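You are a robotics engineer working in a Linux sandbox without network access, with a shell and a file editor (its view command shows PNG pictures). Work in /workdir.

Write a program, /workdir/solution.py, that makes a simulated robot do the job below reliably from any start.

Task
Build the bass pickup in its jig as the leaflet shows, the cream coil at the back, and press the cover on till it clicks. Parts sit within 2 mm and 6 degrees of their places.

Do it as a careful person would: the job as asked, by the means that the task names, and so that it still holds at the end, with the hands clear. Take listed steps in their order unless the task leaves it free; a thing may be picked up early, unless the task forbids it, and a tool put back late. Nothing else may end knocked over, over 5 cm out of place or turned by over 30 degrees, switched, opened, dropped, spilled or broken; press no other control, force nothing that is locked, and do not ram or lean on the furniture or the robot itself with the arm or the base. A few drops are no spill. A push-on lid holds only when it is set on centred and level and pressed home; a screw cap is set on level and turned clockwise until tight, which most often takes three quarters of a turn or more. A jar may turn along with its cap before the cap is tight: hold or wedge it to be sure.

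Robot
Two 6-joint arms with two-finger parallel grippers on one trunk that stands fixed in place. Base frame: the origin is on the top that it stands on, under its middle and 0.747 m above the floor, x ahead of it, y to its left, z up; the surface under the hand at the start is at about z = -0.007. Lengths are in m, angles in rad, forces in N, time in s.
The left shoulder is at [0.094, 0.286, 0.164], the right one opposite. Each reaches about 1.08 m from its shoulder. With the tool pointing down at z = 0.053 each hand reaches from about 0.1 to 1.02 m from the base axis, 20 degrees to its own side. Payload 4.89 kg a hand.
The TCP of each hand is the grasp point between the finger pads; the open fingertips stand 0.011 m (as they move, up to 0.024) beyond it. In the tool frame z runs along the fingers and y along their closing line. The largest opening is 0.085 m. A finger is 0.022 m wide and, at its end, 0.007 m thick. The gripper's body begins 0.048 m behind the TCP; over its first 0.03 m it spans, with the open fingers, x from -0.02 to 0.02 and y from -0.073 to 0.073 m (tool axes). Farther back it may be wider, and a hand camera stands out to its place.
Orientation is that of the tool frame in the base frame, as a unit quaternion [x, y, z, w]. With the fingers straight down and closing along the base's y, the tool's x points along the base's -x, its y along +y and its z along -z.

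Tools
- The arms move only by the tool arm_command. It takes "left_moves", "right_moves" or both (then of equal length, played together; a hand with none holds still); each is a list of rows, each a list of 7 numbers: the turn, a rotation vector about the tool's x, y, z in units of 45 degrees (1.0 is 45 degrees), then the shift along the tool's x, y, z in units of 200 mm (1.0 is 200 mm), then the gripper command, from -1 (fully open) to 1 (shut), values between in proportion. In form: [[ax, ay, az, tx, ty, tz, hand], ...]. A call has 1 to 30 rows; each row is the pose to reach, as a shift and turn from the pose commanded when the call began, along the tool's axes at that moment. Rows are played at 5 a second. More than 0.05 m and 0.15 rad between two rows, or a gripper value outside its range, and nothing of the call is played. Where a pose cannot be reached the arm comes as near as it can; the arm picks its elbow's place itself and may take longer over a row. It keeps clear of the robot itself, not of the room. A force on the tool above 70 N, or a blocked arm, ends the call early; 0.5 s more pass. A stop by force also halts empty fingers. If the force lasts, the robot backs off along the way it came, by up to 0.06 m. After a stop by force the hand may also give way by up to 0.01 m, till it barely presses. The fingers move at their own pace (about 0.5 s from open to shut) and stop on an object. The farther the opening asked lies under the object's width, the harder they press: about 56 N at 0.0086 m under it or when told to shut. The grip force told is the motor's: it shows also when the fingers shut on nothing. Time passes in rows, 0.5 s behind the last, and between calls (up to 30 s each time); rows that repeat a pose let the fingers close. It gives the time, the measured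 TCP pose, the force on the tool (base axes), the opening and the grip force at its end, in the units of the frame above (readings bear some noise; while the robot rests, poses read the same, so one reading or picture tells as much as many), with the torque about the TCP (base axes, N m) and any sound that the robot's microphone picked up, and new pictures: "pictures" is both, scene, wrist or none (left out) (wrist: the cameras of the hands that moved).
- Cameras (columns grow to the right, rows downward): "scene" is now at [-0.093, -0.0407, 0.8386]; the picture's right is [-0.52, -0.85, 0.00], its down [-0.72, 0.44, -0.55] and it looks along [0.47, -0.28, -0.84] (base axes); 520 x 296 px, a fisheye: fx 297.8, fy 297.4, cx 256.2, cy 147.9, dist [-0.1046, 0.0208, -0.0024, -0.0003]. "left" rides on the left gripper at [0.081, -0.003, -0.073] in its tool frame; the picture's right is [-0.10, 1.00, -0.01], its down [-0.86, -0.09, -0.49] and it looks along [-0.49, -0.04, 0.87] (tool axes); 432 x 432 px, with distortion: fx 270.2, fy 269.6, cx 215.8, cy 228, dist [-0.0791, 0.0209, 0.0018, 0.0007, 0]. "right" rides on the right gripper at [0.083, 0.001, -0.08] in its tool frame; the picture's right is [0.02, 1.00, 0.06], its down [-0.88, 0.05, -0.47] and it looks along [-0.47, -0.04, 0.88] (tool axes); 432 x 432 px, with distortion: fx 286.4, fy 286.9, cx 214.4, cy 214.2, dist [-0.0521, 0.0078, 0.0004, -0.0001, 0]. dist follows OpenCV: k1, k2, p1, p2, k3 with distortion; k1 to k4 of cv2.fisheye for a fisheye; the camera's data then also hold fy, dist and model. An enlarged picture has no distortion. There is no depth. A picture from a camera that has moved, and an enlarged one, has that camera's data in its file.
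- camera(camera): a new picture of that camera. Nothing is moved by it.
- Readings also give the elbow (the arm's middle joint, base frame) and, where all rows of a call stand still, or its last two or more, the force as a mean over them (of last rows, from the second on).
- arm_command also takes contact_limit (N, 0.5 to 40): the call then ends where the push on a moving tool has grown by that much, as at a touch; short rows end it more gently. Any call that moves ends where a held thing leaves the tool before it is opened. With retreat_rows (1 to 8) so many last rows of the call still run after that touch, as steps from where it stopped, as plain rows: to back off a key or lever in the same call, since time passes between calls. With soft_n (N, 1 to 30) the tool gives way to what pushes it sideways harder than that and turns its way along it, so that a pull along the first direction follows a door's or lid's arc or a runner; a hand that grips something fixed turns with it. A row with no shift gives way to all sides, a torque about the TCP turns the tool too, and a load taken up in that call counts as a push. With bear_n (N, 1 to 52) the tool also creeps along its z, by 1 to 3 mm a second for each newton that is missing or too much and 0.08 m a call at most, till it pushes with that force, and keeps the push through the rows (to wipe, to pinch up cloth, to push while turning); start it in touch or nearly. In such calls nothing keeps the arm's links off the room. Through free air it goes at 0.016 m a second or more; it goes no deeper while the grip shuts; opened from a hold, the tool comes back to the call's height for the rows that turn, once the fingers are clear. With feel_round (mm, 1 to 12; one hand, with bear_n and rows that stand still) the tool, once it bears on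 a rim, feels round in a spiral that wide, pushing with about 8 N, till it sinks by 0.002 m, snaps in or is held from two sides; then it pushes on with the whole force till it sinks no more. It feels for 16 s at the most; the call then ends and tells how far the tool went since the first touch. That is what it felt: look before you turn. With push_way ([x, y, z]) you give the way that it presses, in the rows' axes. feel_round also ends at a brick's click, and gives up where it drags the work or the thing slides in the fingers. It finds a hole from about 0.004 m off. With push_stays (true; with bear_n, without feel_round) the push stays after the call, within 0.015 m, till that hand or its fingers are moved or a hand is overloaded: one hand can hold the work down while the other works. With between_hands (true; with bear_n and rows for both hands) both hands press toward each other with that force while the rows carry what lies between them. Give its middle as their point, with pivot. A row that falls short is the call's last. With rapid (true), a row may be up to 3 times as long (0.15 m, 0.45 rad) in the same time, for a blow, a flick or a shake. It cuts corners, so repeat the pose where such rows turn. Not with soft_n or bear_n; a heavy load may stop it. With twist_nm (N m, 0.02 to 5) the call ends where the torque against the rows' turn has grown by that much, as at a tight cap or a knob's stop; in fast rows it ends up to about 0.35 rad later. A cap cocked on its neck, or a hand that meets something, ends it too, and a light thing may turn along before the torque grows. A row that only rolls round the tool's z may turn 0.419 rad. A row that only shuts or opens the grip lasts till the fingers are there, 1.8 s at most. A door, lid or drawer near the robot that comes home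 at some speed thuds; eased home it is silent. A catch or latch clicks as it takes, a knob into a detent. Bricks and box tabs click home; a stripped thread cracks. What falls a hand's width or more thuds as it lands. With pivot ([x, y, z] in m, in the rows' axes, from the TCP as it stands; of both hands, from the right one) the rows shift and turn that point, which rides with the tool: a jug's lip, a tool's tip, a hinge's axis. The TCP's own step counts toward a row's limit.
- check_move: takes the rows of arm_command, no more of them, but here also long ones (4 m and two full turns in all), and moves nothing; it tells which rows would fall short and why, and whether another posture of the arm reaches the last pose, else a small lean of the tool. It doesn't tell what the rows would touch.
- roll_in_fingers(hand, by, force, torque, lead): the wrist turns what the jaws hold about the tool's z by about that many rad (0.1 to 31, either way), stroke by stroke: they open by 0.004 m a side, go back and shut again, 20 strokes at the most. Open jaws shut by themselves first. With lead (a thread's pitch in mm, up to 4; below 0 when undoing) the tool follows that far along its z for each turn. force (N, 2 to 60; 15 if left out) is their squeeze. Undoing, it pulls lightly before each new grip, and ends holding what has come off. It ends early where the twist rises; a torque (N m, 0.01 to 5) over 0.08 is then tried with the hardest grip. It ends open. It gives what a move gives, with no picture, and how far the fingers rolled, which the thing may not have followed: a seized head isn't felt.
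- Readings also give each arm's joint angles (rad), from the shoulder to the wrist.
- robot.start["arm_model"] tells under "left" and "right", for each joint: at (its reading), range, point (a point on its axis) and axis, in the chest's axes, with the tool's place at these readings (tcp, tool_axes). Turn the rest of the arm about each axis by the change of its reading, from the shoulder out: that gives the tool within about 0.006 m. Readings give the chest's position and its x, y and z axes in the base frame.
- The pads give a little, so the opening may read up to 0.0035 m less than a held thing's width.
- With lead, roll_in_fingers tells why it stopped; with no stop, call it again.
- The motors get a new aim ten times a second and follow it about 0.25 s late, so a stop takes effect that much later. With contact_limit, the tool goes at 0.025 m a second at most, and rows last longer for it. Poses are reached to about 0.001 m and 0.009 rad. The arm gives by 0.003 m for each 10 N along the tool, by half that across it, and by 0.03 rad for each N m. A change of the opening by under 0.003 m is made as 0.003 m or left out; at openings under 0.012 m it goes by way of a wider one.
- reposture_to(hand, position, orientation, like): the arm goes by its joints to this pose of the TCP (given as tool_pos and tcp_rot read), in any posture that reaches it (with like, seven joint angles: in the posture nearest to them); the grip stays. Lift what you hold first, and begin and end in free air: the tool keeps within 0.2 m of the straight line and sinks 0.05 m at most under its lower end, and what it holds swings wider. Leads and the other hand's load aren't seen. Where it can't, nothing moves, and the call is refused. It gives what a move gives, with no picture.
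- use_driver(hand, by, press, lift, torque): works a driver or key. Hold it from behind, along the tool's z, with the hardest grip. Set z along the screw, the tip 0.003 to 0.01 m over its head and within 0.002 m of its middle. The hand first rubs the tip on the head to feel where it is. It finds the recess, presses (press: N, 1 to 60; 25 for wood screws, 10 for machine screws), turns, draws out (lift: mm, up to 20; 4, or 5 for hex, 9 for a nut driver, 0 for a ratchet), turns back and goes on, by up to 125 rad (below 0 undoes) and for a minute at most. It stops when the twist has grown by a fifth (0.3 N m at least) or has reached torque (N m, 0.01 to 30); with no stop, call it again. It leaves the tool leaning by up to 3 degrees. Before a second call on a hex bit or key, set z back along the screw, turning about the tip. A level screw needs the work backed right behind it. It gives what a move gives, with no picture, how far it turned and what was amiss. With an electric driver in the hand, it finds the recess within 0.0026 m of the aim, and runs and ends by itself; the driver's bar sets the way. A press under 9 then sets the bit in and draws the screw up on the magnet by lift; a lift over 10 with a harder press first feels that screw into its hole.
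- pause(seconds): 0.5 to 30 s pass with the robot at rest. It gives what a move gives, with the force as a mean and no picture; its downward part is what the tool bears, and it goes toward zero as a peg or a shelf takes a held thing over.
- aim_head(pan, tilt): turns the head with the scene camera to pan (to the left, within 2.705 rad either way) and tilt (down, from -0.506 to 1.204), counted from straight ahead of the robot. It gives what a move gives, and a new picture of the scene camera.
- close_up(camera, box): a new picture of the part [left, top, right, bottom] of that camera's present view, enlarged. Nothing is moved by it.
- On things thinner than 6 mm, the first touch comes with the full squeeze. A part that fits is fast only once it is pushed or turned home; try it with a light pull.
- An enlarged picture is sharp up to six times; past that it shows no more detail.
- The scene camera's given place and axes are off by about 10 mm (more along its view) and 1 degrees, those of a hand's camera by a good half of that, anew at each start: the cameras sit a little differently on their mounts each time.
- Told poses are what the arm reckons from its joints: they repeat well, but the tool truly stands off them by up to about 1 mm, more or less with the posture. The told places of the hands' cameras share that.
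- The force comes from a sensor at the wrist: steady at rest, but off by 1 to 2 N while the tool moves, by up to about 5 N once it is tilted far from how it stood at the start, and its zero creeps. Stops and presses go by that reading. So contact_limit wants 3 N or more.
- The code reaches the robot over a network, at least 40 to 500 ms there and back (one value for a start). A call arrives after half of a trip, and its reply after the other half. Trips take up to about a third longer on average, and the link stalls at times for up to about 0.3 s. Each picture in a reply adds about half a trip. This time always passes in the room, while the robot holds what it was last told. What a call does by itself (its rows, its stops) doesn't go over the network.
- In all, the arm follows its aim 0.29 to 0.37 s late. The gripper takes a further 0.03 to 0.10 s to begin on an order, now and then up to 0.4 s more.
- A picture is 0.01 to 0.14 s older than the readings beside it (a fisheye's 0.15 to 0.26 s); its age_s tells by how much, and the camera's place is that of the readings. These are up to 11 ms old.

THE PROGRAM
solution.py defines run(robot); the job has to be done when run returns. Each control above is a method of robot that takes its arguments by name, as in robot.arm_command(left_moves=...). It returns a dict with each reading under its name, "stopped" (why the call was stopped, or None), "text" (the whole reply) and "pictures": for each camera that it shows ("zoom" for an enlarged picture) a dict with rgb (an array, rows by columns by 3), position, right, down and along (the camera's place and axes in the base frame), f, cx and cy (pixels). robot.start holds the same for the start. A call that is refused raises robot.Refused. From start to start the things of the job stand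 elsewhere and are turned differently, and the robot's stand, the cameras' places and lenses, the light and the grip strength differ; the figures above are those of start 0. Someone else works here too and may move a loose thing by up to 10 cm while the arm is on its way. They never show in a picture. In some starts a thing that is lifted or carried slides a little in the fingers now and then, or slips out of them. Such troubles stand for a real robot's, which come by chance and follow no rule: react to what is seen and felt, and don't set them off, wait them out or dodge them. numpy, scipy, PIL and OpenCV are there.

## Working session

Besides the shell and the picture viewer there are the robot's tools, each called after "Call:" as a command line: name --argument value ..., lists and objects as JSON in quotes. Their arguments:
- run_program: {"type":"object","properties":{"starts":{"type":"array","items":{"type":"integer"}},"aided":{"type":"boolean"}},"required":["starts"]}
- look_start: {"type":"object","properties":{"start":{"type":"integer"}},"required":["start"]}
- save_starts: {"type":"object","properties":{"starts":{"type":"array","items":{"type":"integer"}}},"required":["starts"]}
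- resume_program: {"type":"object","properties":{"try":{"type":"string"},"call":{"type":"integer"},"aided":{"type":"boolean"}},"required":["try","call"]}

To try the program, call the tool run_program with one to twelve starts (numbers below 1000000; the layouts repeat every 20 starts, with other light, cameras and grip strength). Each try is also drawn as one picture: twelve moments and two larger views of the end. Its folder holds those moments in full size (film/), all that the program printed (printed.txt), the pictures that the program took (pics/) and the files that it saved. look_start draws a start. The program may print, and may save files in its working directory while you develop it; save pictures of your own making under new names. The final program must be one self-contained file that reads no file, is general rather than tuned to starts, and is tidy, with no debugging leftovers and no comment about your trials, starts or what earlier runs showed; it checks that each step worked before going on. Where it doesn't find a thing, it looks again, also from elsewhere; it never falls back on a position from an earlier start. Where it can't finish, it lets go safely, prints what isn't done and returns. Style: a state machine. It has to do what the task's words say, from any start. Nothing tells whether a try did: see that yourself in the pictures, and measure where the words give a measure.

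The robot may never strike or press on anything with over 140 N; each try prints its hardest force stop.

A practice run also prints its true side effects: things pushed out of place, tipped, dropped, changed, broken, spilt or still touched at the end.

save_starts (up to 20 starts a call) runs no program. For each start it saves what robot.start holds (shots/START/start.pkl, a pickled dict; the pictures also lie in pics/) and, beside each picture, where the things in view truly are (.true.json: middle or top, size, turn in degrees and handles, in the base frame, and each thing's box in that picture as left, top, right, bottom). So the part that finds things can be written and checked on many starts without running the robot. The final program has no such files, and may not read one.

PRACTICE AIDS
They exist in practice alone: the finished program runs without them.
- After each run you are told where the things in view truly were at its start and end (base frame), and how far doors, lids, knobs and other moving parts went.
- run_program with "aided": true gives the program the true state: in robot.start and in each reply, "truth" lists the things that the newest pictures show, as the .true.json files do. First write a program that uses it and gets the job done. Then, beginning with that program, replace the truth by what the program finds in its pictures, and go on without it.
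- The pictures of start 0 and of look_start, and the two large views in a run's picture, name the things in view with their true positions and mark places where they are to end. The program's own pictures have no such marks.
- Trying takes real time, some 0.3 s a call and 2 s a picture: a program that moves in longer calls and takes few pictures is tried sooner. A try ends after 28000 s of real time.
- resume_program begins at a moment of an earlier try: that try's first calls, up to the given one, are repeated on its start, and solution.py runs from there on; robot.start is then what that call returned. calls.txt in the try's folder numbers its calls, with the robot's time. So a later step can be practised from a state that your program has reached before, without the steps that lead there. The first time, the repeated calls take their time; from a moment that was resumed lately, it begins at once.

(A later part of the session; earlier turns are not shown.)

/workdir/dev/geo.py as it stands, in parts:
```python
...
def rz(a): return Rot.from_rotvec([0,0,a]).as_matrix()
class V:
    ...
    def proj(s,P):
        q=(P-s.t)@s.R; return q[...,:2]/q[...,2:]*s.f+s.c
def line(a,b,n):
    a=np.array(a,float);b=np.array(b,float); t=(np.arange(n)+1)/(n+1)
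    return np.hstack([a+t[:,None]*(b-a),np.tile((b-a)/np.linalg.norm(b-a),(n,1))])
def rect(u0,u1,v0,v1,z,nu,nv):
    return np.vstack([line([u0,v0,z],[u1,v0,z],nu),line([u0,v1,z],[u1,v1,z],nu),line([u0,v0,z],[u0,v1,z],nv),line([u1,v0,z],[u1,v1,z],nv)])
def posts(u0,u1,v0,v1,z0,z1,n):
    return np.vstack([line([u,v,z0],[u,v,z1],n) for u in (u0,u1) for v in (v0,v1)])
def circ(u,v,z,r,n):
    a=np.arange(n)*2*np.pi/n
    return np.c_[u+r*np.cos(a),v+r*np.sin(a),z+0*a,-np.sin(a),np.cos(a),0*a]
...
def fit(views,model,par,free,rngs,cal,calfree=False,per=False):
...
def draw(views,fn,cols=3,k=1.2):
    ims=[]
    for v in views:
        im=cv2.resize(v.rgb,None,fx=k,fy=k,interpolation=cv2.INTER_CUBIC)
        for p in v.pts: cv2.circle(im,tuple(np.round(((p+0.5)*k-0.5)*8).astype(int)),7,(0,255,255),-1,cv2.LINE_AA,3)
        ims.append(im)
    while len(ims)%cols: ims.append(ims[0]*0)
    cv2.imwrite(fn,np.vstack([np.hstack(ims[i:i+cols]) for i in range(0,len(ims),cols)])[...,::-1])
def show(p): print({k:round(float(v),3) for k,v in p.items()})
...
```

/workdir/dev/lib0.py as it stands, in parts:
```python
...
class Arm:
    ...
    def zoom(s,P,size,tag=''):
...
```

View /workdir/pics/m.png

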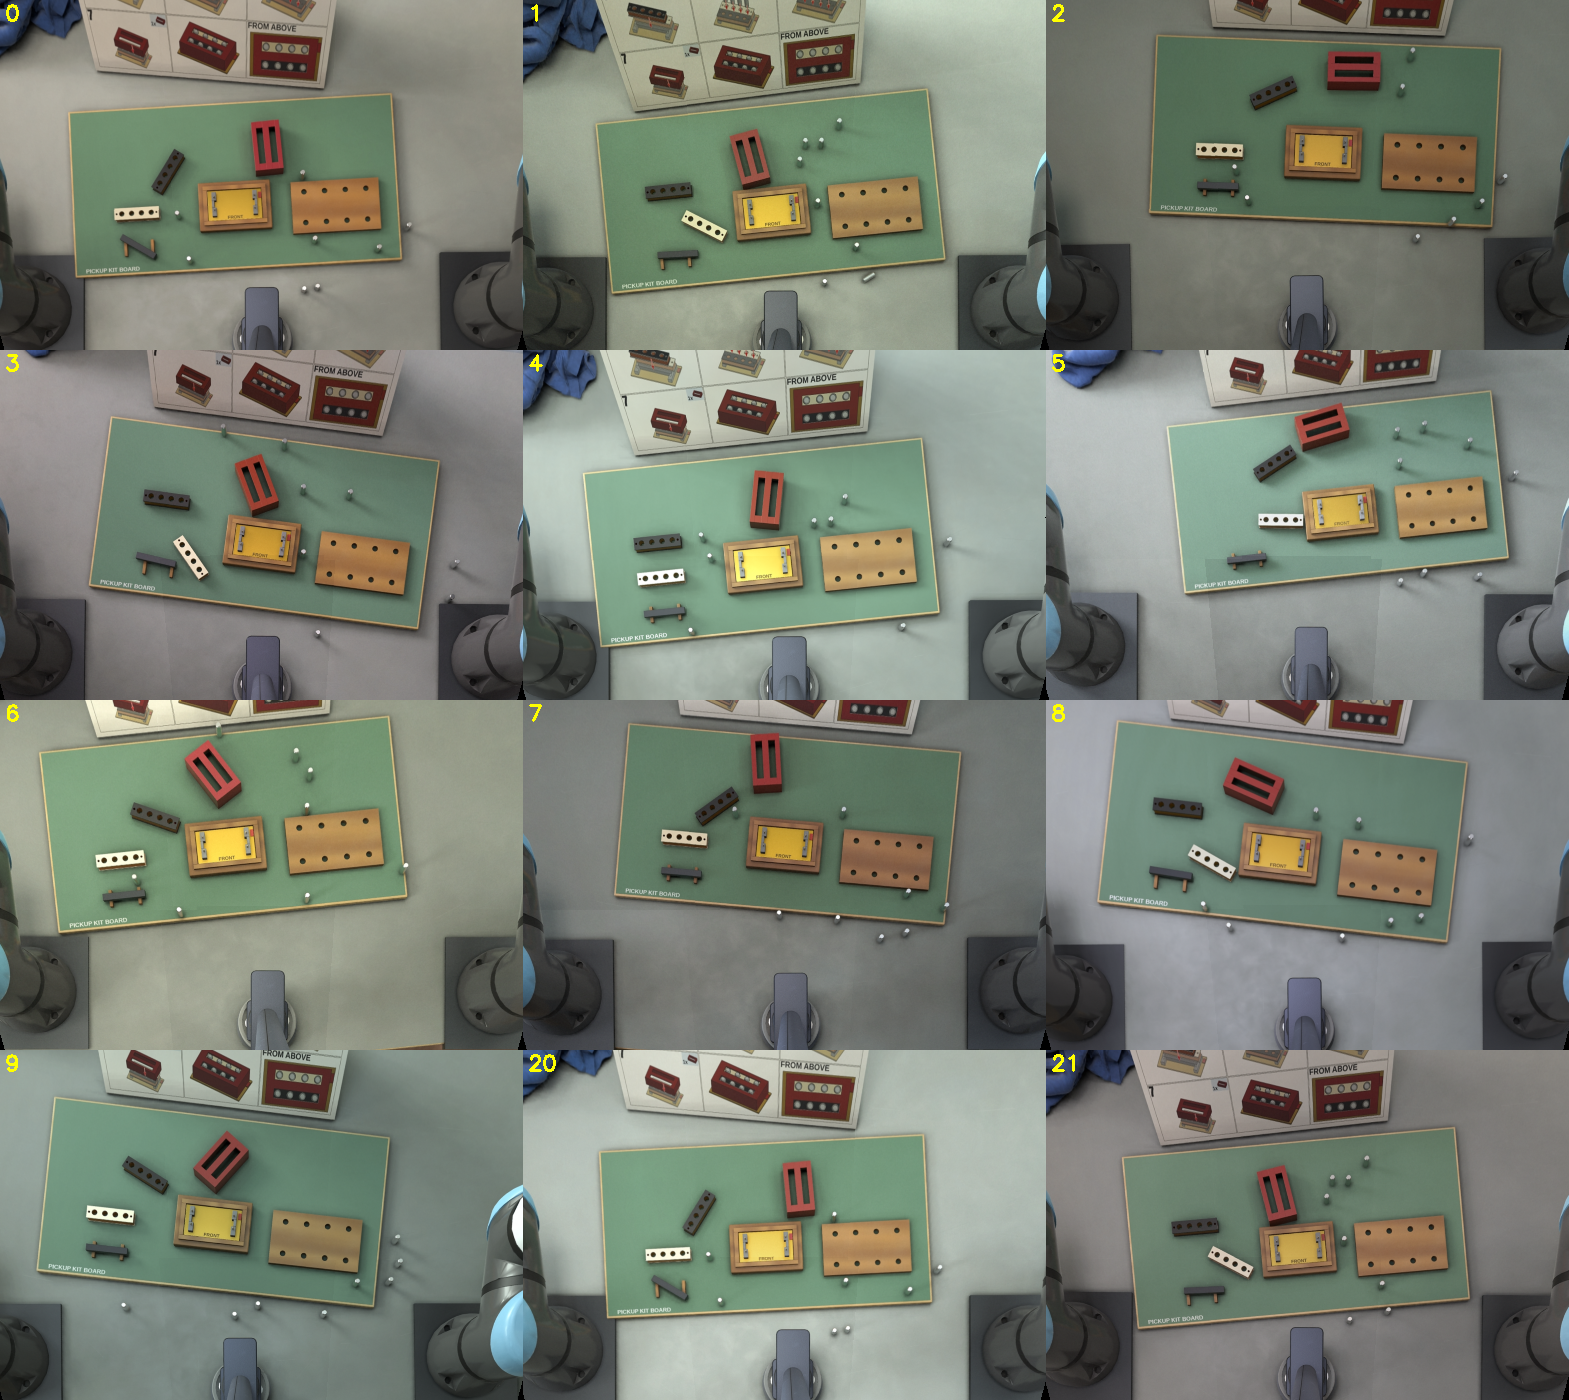

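```bash
cd /workdir/dev; cat > crops.py <<'E'
import numpy as np, cv2, json, glob,pickle
def load(f):
    d=json.load(open(f[:-4]+'.json')); d['rgb']=cv2.imread(f)[...,::-1].copy(); return d
pts={0:[(177,213),(188,259),(302,173),(315,239),(379,247),(409,225),(304,288),(318,286)],
1:[(838,122),(805,141),(821,141),(799,160),(817,201),(856,245),(824,282),(868,277)],
2:[(1412,51),(1402,87),(1234,167),(1247,201),(1504,177),(1482,202),(1453,219),(1416,237)],
3:[(222,427),(284,442),(303,488),(349,493),(303,551),(455,564),(451,597),(318,633)],
4:[(701,536),(710,556),(845,497),(814,522),(831,520),(948,541),(691,630),(903,626)],
5:[(1397,431),(1424,425),(1470,442),(1399,462),(1514,475),(1400,581),(1425,572),(1479,576)],
6:[(218,726),(296,751),(310,771),(306,805),(134,877),(179,910),(307,895),(405,865)],
7:[(734,809),(843,810),(908,891),(946,905),(779,913),(837,918),(881,937),(907,932)],
8:[(1316,810),(1358,820),(1470,837),(1203,904),(1228,926),(1342,936),(1391,920),(1421,916)],
9:[(397,1239),(400,1263),(391,1280),(357,1282),(124,1306),(234,1314),(258,1304),(324,1313)],
20:[(708,1254),(720,1300),(834,1214),(845,1280),(909,1290),(940,1267),(834,1331),(847,1329)],
21:[(1366,1159),(1332,1179),(1348,1179),(1326,1196),(1344,1238),(1382,1283),(1350,1320),(1388,1310)]}
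G={};rows=[]
for k,(s,pp) in enumerate(pts.items()):
    ds=[load(f) for f in sorted(glob.glob(f'../runs/007_start{s}/pics/*zoom.png'))]; row=[];G[s]=[]
    for u,v in pp:
        P=np.array([0.6-(v-350*(k//3))*0.0018,0.47-(u-523*(k%3))*0.0018,0.01]);G[s].append(P)
        uv=[]
        for d in ds:
            q=(P-d['position'])@np.array([d['right'],d['down'],d['along']]).T; uv.append(q[:2]/q[2]*d['f']+[d['cx'],d['cy']])
        i=np.argmin(np.abs(np.array(uv)-260).max(1))
        row.append(cv2.resize(cv2.getRectSubPix(ds[i]['rgb'],(56,56),(float(uv[i][0]),float(uv[i][1])+5)),(98,98),interpolation=cv2.INTER_CUBIC))
    rows.append(np.hstack(row))
cv2.imwrite('../pics/m.png',np.vstack([np.hstack(rows[i:i+2]) for i in range(0,12,2)])[...,::-1])
pickle.dump(G,open('polemarks.pkl','wb'))
E
python3 crops.py
```

```text
(no output)
```

View /workdir/pics/m.png

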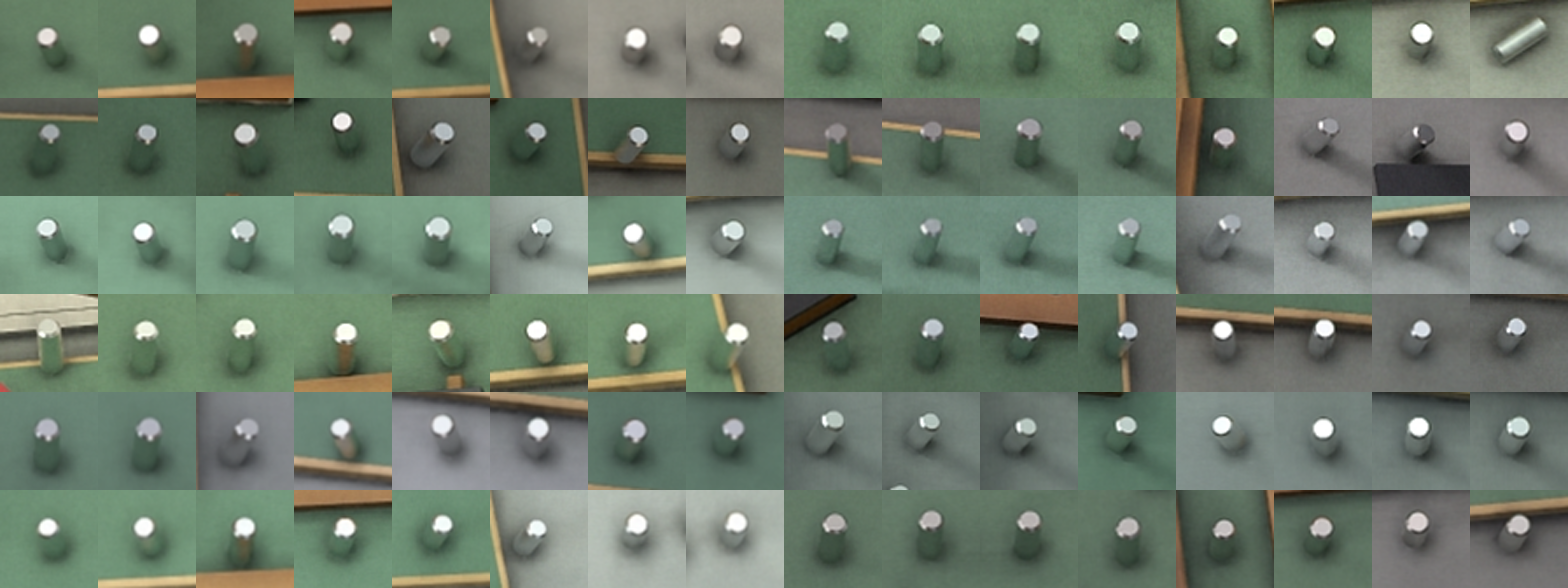

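```bash
cd /workdir/dev; cat > g3.py <<'E'
from geo import *
import geo, json, glob
L=pickle.load(open('../runs/006_start0/log.pkl','rb'))
cal=np.array([-2.534,-1.83,1.391,2.35,-9.315,-3.059])
vs=[V(e) for e in L if e['tag'] in('poletop','poleobl','polepre')]
out=[]
for k,(x,y) in enumerate([(224.8,149.8),(143.8,128.8),(295.1,-73.6)]):
    v3=vs[3*k:3*k+3]; d=v3[2].t0[:2]-[x,y]; yaw=np.arctan2(d[1],d[0])
    def pole(q):
        a=circ(0,0,-q['c'],q['R'],32); b=circ(0,0,-q['b'],q['R'],32)
        return np.vstack([circ(0,0,0,q['r'],32),a[a[:,0]>0],b[b[:,0]>0],line([.2,q['R'],-2],[.2,q['R'],-21],10),line([.2,-q['R'],-2],[.2,-q['R'],-21],10)]),[]
    p=dict(x=x,y=y,z=28.2,yaw=yaw,r=3.5,R=4.4,c=1.3,b=22)
    p,_,_=fit(v3,pole,p,['x','y','z'],[10,6,4],cal)
    p,_,_=fit(v3,pole,p,['x','y','z','r','R','c','b'],[6,4,3,2],cal,False,True);show(p); out+=v3[2:]
L=pickle.load(open('../runs/005_start0/log.pkl','rb'))
def mag(q):
    l,w=q['l'],q['w']
    E=[rect(-l,l,-w,w,0,25,6),rect(-l,l,-w,w,-q['h'],25,6),posts(-l,l,-w,w,0,-q['h'],3)]
    return np.vstack(E),[(-l,l,-w,w,-q['h'],0)]
L4=pickle.load(open('../runs/004_start0/log.pkl','rb'))
v3=[V(e) for e in L if e['tag']=='magnetpre']+[V(e) for e in L4 if e['tag']=='bar magnet']
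p=dict(x=168.8,y=219.9,z=18.0,yaw=-2.104,l=35.1,w=5.5,h=7)
p,_,_=fit(v3,mag,p,['x','y','yaw'],[4,3],cal);p,_,_=fit(v3,mag,p,list(p),[3,2],cal);show(p); out+=v3[:1]
draw(out,'../pics/m2.png',4,0.9)
def load(f):
    d=json.load(open(f[:-4]+'.json')); d['rgb']=cv2.imread(f)[...,::-1].copy(); return dict(pic=d)
vs=[V(load(f)) for f in sorted(glob.glob('../runs/007_start0/pics/*zoom.png'))]
par,_=pickle.load(open('g1.pkl','rb')); par.update(s1=40,hs=6.9,x=232,y=48)
best=None
par,_,_=fit(vs[1:2],jig,par,['x','y','yaw'],[20,12,8,5,3],np.zeros(6)); par,_,_=fit(vs[1:2],jig,par,['x','y','z','yaw'],[3,2,2],np.zeros(6));show(par)
s=.9756
us=np.arange(-320,320,.4); ws=np.arange(215,-130,-.4)
U,W=np.meshgrid(us,ws); P=np.stack([U*s,W*s,U*0-13.6],-1)@rz(par['yaw']).T+[par['x'],par['y'],par['z']]
im=np.zeros(P.shape,np.uint8)
for v in vs[::-1]:
    q=v.proj(P).astype('f'); m=((q>0)&(q<519)).all(-1); im[m]=cv2.remap(v.rgb,q[...,0],q[...,1],1)[m]
for u in range(-300,301,50):
    for w in range(-100,201,50): cv2.drawMarker(im,(int((u+320)/.4),int((215-w)/.4)),(255,255,0),0,8)
cv2.imwrite('../pics/m.png',im[...,::-1])
E
python3 g3.py
```

```text
med res 0.37269569466463714 334
med res 0.09134141288257691 326
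{'x': 224.528, 'y': 149.225, 'z': 28.382, 'yaw': -1.526, 'r': 3.435, 'R': 4.377, 'c': 1.202, 'b': 22.532}
med res 0.3823320825422918 332
med res 0.08767331675898442 329
{'x': 143.49, 'y': 128.601, 'z': 28.211, 'yaw': -1.52, 'r': 3.432, 'R': 4.409, 'c': 1.144, 'b': 22.475}
med res 0.39195013879472007 338
med res 0.08646990527965426 336
{'x': 295.32, 'y': -73.14, 'z': 27.952, 'yaw': -3.093, 'r': 3.442, 'R': 4.408, 'c': 1.123, 'b': 22.497}
med res 0.18326861849025888 558
med res 0.1481169715446392 558
{'x': 168.881, 'y': 220.203, 'z': 17.854, 'yaw': -2.103, 'l': 34.985, 'w': 5.513, 'h': 6.941}
med res 0.29961446284913573 486
med res 0.2836378169920798 481
{'x': 229.783, 'y': 47.714, 'z': 17.302, 'yaw': -1.513, 'u0': 32.181, 'u1': 40.049, 'v0': 6.239, 'v1': 21.15, 'h': 6.906, 'hs': 6.9, 's0': 35.665, 's1': 40.0, 'ru': 55.934, 'rv': 34.706, 'rh': 0.919, 'iu': 48.304, 'iv': 27.157, 'bu': 64.32, 'bv': 43.086, 'bz': -3.371, 'fz': -12.94}
```

View /workdir/pics/m.png

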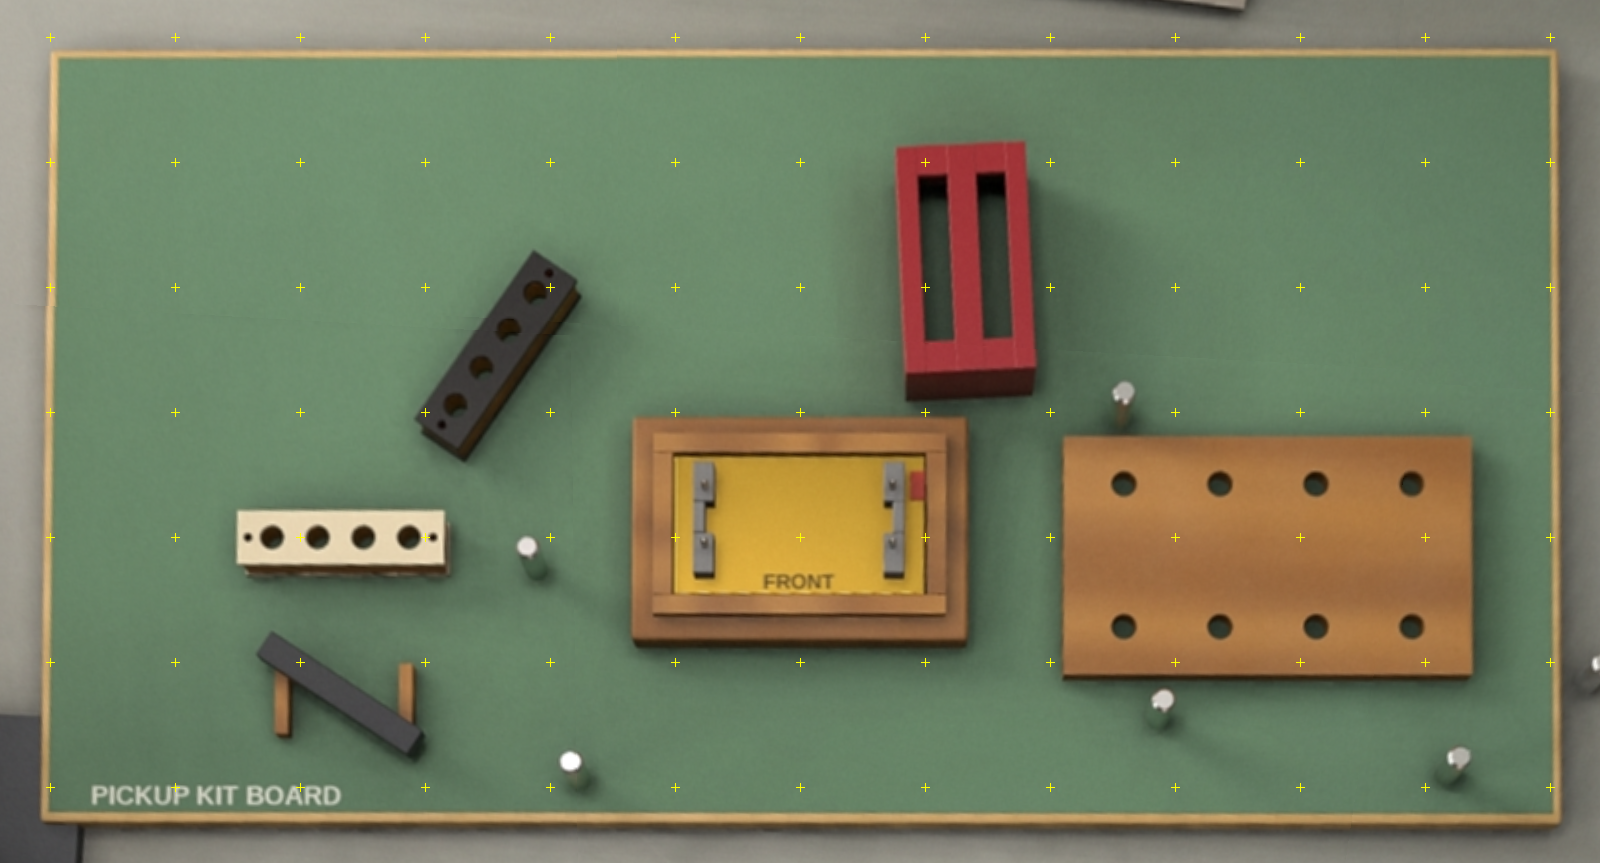

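View /workdir/pics/m2.png

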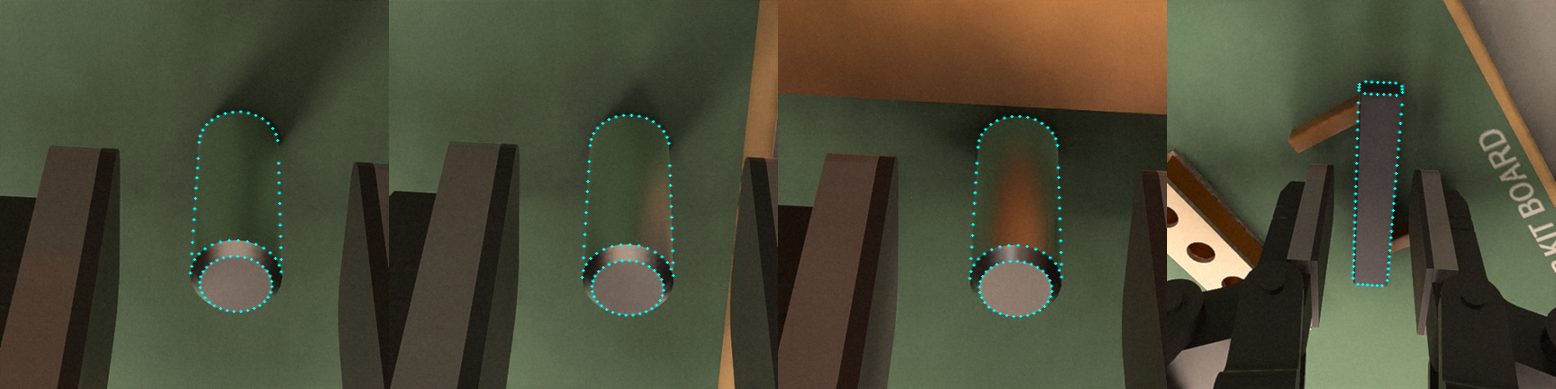

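```bash
cd /workdir && ls && ls dev runs && cat dev/lib0.py && cat dev/geo.py
```

```text
dev
mont.py
pics
runs
shots
solution.py
start0
dev:
crops.py
g1.pkl
g1.py
g2.py
g3.py
geo.py
lib0.py
mos.py
polemarks.pkl

runs:
002_start0
003_start0
004_start0
005_start0
006_start0
007_start0
007_start1
007_start2
007_start20
007_start21
007_start3
007_start4
007_start5
007_start6
007_start7
007_start8
007_start9
import numpy as np, pickle, cv2
from scipy.spatial.transform import Rotation as Rot
DOWN=np.diag([-1.,1,-1])
def rz(a): return Rot.from_rotvec([0,0,a]).as_matrix()
def down(yaw,pitch=0,roll=0): return rz(yaw)@DOWN@Rot.from_rotvec([roll,pitch,0]).as_matrix()
LOG=[]
class Arm:
    def __init__(s,robot,side):
        s.robot=robot; s.side=side; s.g=-1; s.take(robot.start); s.cp=s.p.copy(); s.cR=s.R.copy()
    def take(s,r):
        s.r=r; s.p=np.array(r[s.side+'_tool_pos']); s.R=Rot.from_quat(r[s.side+'_tcp_rot']).as_matrix()
    def go(s,p=None,R=None,g=None,step=0.04,hold=0,**kw):
        p=s.cp if p is None else np.array(p,float); R=s.cR if R is None else R
        if g is not None: s.g=g
        d=s.cR.T@(p-s.cp); w=Rot.from_matrix(s.cR.T@R).as_rotvec()
        n=max(1,int(np.ceil(max(np.linalg.norm(d)/step,np.linalg.norm(w)/0.14))))
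        rows=[[*(w*k/n/(np.pi/4)),*(d*k/n/0.2),s.g] for k in list(range(1,n+1))+[n]*hold]
        r=s.robot.arm_command(**{s.side+'_moves':[[float(x) for x in q] for q in rows]},**kw)
        s.take(r); s.cp=p; s.cR=R
        print('go',s.side,np.round(p,4),'err mm',np.round((s.p-p)*1e3,2),'mrad',np.round(Rot.from_matrix(s.R@R.T).as_rotvec()*1e3,1),'F',r[s.side+'_force'],'M',r[s.side+'_moment'],'open',r[s.side+'_opening'],r[s.side+'_gripper_force'],'t',r['time_s'],r['stopped'],r[s.side+'_joint angles'])
        if r['stopped']: print(r['text']); s.cp=s.p.copy(); s.cR=s.R.copy()
        return r
    def cam(s,tag=''):
        r=s.robot.camera(camera=s.side); s.pic=r['pictures'][s.side]
        s.tc=s.R.T@(s.pic['position']-s.p); s.Rc=s.R.T@np.array([s.pic['right'],s.pic['down'],s.pic['along']]).T
        LOG.append(dict(tag=tag,pic=s.pic,p=s.p,R=s.R,side=s.side,truth=r.get('truth'),opening=s.r[s.side+'_opening']))
        return r
    def zoom(s,P,size,tag=''):
        c=s.pic; q=(s.R@s.Rc).T@(np.array(P)-s.p-s.R@s.tc)
        K=np.array([[c['f'],0,c['cx']],[0,c['fy'],c['cy']],[0,0,1]])
        u,v=cv2.projectPoints(q.reshape(1,3),np.zeros(3),np.zeros(3),K,np.array(c['dist']))[0].ravel()
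        w=c['f']*size/2/q[2]
        u=np.clip(u,w,432-w); v=np.clip(v,w,432-w)
        box=[int(u-w),int(v-w),int(u+w),int(v+w)]
        r=s.robot.close_up(camera=s.side,box=box); z=r['pictures']['zoom']
        print('zoom',tag,box,r['text'],{k:(v if k!='rgb' else v.shape) for k,v in z.items()})
        LOG.append(dict(tag=tag,pic=z,p=s.p,R=s.R,side=s.side,truth=r.get('truth'),box=box,opening=s.r[s.side+'_opening']))
        return r
def thing(r,name): return [t for t in r['truth'] if t['name']==name]
def path(A,poses,**kw):
    rows=[[*(Rot.from_matrix(A.cR.T@R).as_rotvec()/(np.pi/4)),*(A.cR.T@(p-A.cp)/0.2),A.g] for p,R in poses]
    r=A.robot.arm_command(**{A.side+'_moves':[[float(x) for x in q] for q in rows]},**kw); A.take(r); A.cp,A.cR=poses[-1]
    print('path',A.p,A.cp,r[A.side+'_joint angles'],r['stopped'])
    return r
def park(A):
    sg=1 if A.side=='left' else -1
    b=np.array([0.06,0.42*sg,0])
    A.go([A.p[0],A.p[1],max(A.p[2],0.36)],down(0))
    d=A.cp-b; r0=np.hypot(*d[:2]); a0=np.arctan2(d[1],d[0]); a1=sg*1.4
    path(A,[(b+[(r0+(0.46-r0)*t)*np.cos(a0+(a1-a0)*t),(r0+(0.46-r0)*t)*np.sin(a0+(a1-a0)*t),d[2]],down(t*a1)) for t in np.arange(1,31)/30])
def check(A,p,R):
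    row=[*(Rot.from_matrix(A.cR.T@R).as_rotvec()/(np.pi/4)),*(A.cR.T@(np.array(p)-A.cp)/0.2),A.g]
    r=A.robot.check_move(**{A.side+'_moves':[[float(x) for x in row]]}); r.pop('truth',0); print('check',p,r)
def G(w): return 1-2*w/0.085
import numpy as np, pickle, cv2
from scipy.spatial.transform import Rotation as Rot
from scipy.optimize import least_squares
from scipy import ndimage as ndi
np.set_printoptions(precision=3,suppress=True,linewidth=170)
def rz(a): return Rot.from_rotvec([0,0,a]).as_matrix()
class V:
    def __init__(s,e):
        p=e['pic']; s.e=e; s.rgb=p['rgb']; s.f=p['f']; s.c=np.array([p['cx'],p['cy']]); s.t0=np.array(p['position'])*1e3
        s.R0=Rot.from_matrix(np.array([p['right'],p['down'],p['along']]).T).as_matrix()
        s.img=cv2.GaussianBlur(np.log(s.rgb.astype(np.float32)+25),(0,0),0.7)
        s.set(np.zeros(6))
    def set(s,d,ex=np.zeros(3)):
        s.t=s.t0+s.R0@d[:3]+ex; s.R=s.R0@Rot.from_rotvec(d[3:]*1e-3).as_matrix()
    def proj(s,P):
        q=(P-s.t)@s.R; return q[...,:2]/q[...,2:]*s.f+s.c
def line(a,b,n):
    a=np.array(a,float);b=np.array(b,float); t=(np.arange(n)+1)/(n+1)
    return np.hstack([a+t[:,None]*(b-a),np.tile((b-a)/np.linalg.norm(b-a),(n,1))])
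def rect(u0,u1,v0,v1,z,nu,nv):
    return np.vstack([line([u0,v0,z],[u1,v0,z],nu),line([u0,v1,z],[u1,v1,z],nu),line([u0,v0,z],[u0,v1,z],nv),line([u1,v0,z],[u1,v1,z],nv)])
def posts(u0,u1,v0,v1,z0,z1,n):
    return np.vstack([line([u,v,z0],[u,v,z1],n) for u in (u0,u1) for v in (v0,v1)])
def circ(u,v,z,r,n):
    a=np.arange(n)*2*np.pi/n
    return np.c_[u+r*np.cos(a),v+r*np.sin(a),z+0*a,-np.sin(a),np.cos(a),0*a]
def visible(P,c,boxes):
    ok=np.ones(len(P),bool); d=c-P; d[np.abs(d)<1e-9]=1e-9
    for b in boxes:
        b=np.sort(np.array(b,float).reshape(3,2),1); lo=b[:,0]+0.05; hi=b[:,1]-0.05
        t1=(lo-P)/d;t2=(hi-P)/d
        a=np.minimum(t1,t2).max(1); e=np.maximum(t1,t2).min(1)
        ok&=~((a<e)&(e>0))
    return ok
def search(v,P,T,rng,thr=0.03):
    p=v.proj(P); t=v.proj(P+T*0.1)-p; L=np.linalg.norm(t,axis=1,keepdims=True); t/=L; n=np.c_[-t[:,1],t[:,0]]
    o=np.arange(-rng-1,rng+1.01,0.5)
    prof=0
    for k in (-2,-1,0,1,2):
        q=(p[:,None]+o[None,:,None]*n[:,None]+k*t[:,None]).astype(np.float32)
        prof=prof+cv2.remap(v.img,q[...,0],q[...,1],cv2.INTER_LINEAR,borderMode=cv2.BORDER_REPLICATE)/5
    g=np.linalg.norm(prof[:,2:]-prof[:,:-2],axis=2); oo=o[1:-1]
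    pk=(g[:,1:-1]>=g[:,2:])&(g[:,1:-1]>g[:,:-2])
    sc=np.where(pk,g[:,1:-1]*np.exp(-0.5*(oo[1:-1]/(rng*0.7))**2),0); i=sc.argmax(1)+1; r=np.arange(len(P))
    a,b,c=g[r,i-1],g[r,i],g[r,i+1]; off=oo[i]+0.25*(a-c)/np.minimum(a-2*b+c,-1e-9)
    H,W=v.img.shape[:2]
    ok=(sc.max(1)>0)&(b>thr)&(p[:,0]>3)&(p[:,0]<W-4)&(p[:,1]>3)&(p[:,1]<H-4)
    return p+off[:,None]*n,n,ok
def fit(views,model,par,free,rngs,cal,calfree=False,per=False):
    names=list(free); ex=np.zeros((len(views),3))
    def world(q):
        E,B=model(q); R=rz(q['yaw']); t=np.array([q['x'],q['y'],q['z']])
        return E[:,:3]@R.T+t,E[:,3:]@R.T,E,B,R,t
    for rng in rngs:
        P,T,E,B,R,t=world(par); obs=[]
        for v,e in zip(views,ex):
            v.set(cal,e); m,n,ok=search(v,P,T,rng); ok&=visible(E[:,:3],R.T@(v.t-t),B); obs.append((m[ok],n[ok],ok)); v.obs=obs[-1]
        def un(x):
            q=dict(par); q.update(zip(names,x)); k=len(names); c=cal; e=ex
            if calfree: c=x[k:k+6]; k+=6
            if per: e=x[k:].reshape(-1,3)
            return q,c,e
        def res(x):
            q,c,e=un(x); P=world(q)[0]; out=[]
            for v,ee,(m,n,ok) in zip(views,e,obs):
                v.set(c,ee); out.append(((v.proj(P[ok])-m)*n).sum(1))
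            out.append(np.repeat(e.ravel()*0.3,10))
            return np.concatenate(out)
        x0=np.r_[[par[k] for k in names],cal if calfree else [],ex.ravel() if per else []]
        s=least_squares(res,x0,loss='cauchy',f_scale=max(0.4,rng/5),x_scale='jac',max_nfev=15)
        par,cal,ex=un(s.x); r=res(s.x)
    print('med res',np.median(np.abs(r)),len(r))
    P,T,E,B,R,t=world(par)
    for v in views: v.pts=v.proj(P[visible(E[:,:3],R.T@(v.t-t),B)])
    return par,cal,ex
def draw(views,fn,cols=3,k=1.2):
    ims=[]
    for v in views:
        im=cv2.resize(v.rgb,None,fx=k,fy=k,interpolation=cv2.INTER_CUBIC)
        for p in v.pts: cv2.circle(im,tuple(np.round(((p+0.5)*k-0.5)*8).astype(int)),7,(0,255,255),-1,cv2.LINE_AA,3)
        ims.append(im)
    while len(ims)%cols: ims.append(ims[0]*0)
    cv2.imwrite(fn,np.vstack([np.hstack(ims[i:i+cols]) for i in range(0,len(ims),cols)])[...,::-1])
def show(p): print({k:round(float(v),3) for k,v in p.items()})
def jig(q):
    E=[];B=[]
    for su in (-1,1):
        for sv in (-1,1):
            a=(su*q['u0'],su*q['u1'],sv*q['v0'],sv*q['v1'])
            E+=[rect(*a,q['h'],4,7),posts(a[0],a[1],a[3],a[3],0,q['h'],3)[::1],posts(a[0],a[1],a[2],a[2],q['hs'],q['h'],2),line([a[0],a[3],0],[a[1],a[3],0],4)]; B.append((*a,0,q['h']))
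        for u in (q['u0'],q['u1']):
            for sv in(-1,1): E.append(line([su*u,sv*q['v0'],0],[su*u,sv*q['v1'],0],7))
        for u in (q['s0'],q['s1']):
            for z in (0,q['hs']): E.append(line([su*u,-q['v0'],z],[su*u,q['v0'],z],5))
        B.append((su*q['s0'],su*q['s1'],-q['v0']-.2,q['v0']+.2,0,q['hs']))
    E+=[rect(-q['ru'],q['ru'],-q['rv'],q['rv'],q['rh'],20,12),rect(-q['iu'],q['iu'],-q['iv'],q['iv'],q['rh'],20,12),rect(-q['ru'],q['ru'],-q['rv'],q['rv'],q['bz'],20,12),rect(-q['bu'],q['bu'],-q['bv'],q['bv'],q['bz'],20,12),rect(-q['bu'],q['bu'],-q['bv'],q['bv'],q['fz'],20,12)]
    for s in (-1,1):
        B+=[(s*q['iu'],s*q['ru'],-q['rv'],q['rv'],q['bz']-1,q['rh']),(-q['ru'],q['ru'],s*q['iv'],s*q['rv'],q['bz']-1,q['rh'])]
    B.append((-q['bu'],q['bu'],-q['bv'],q['bv'],q['fz'],q['bz']))
    return np.vstack(E),B
```

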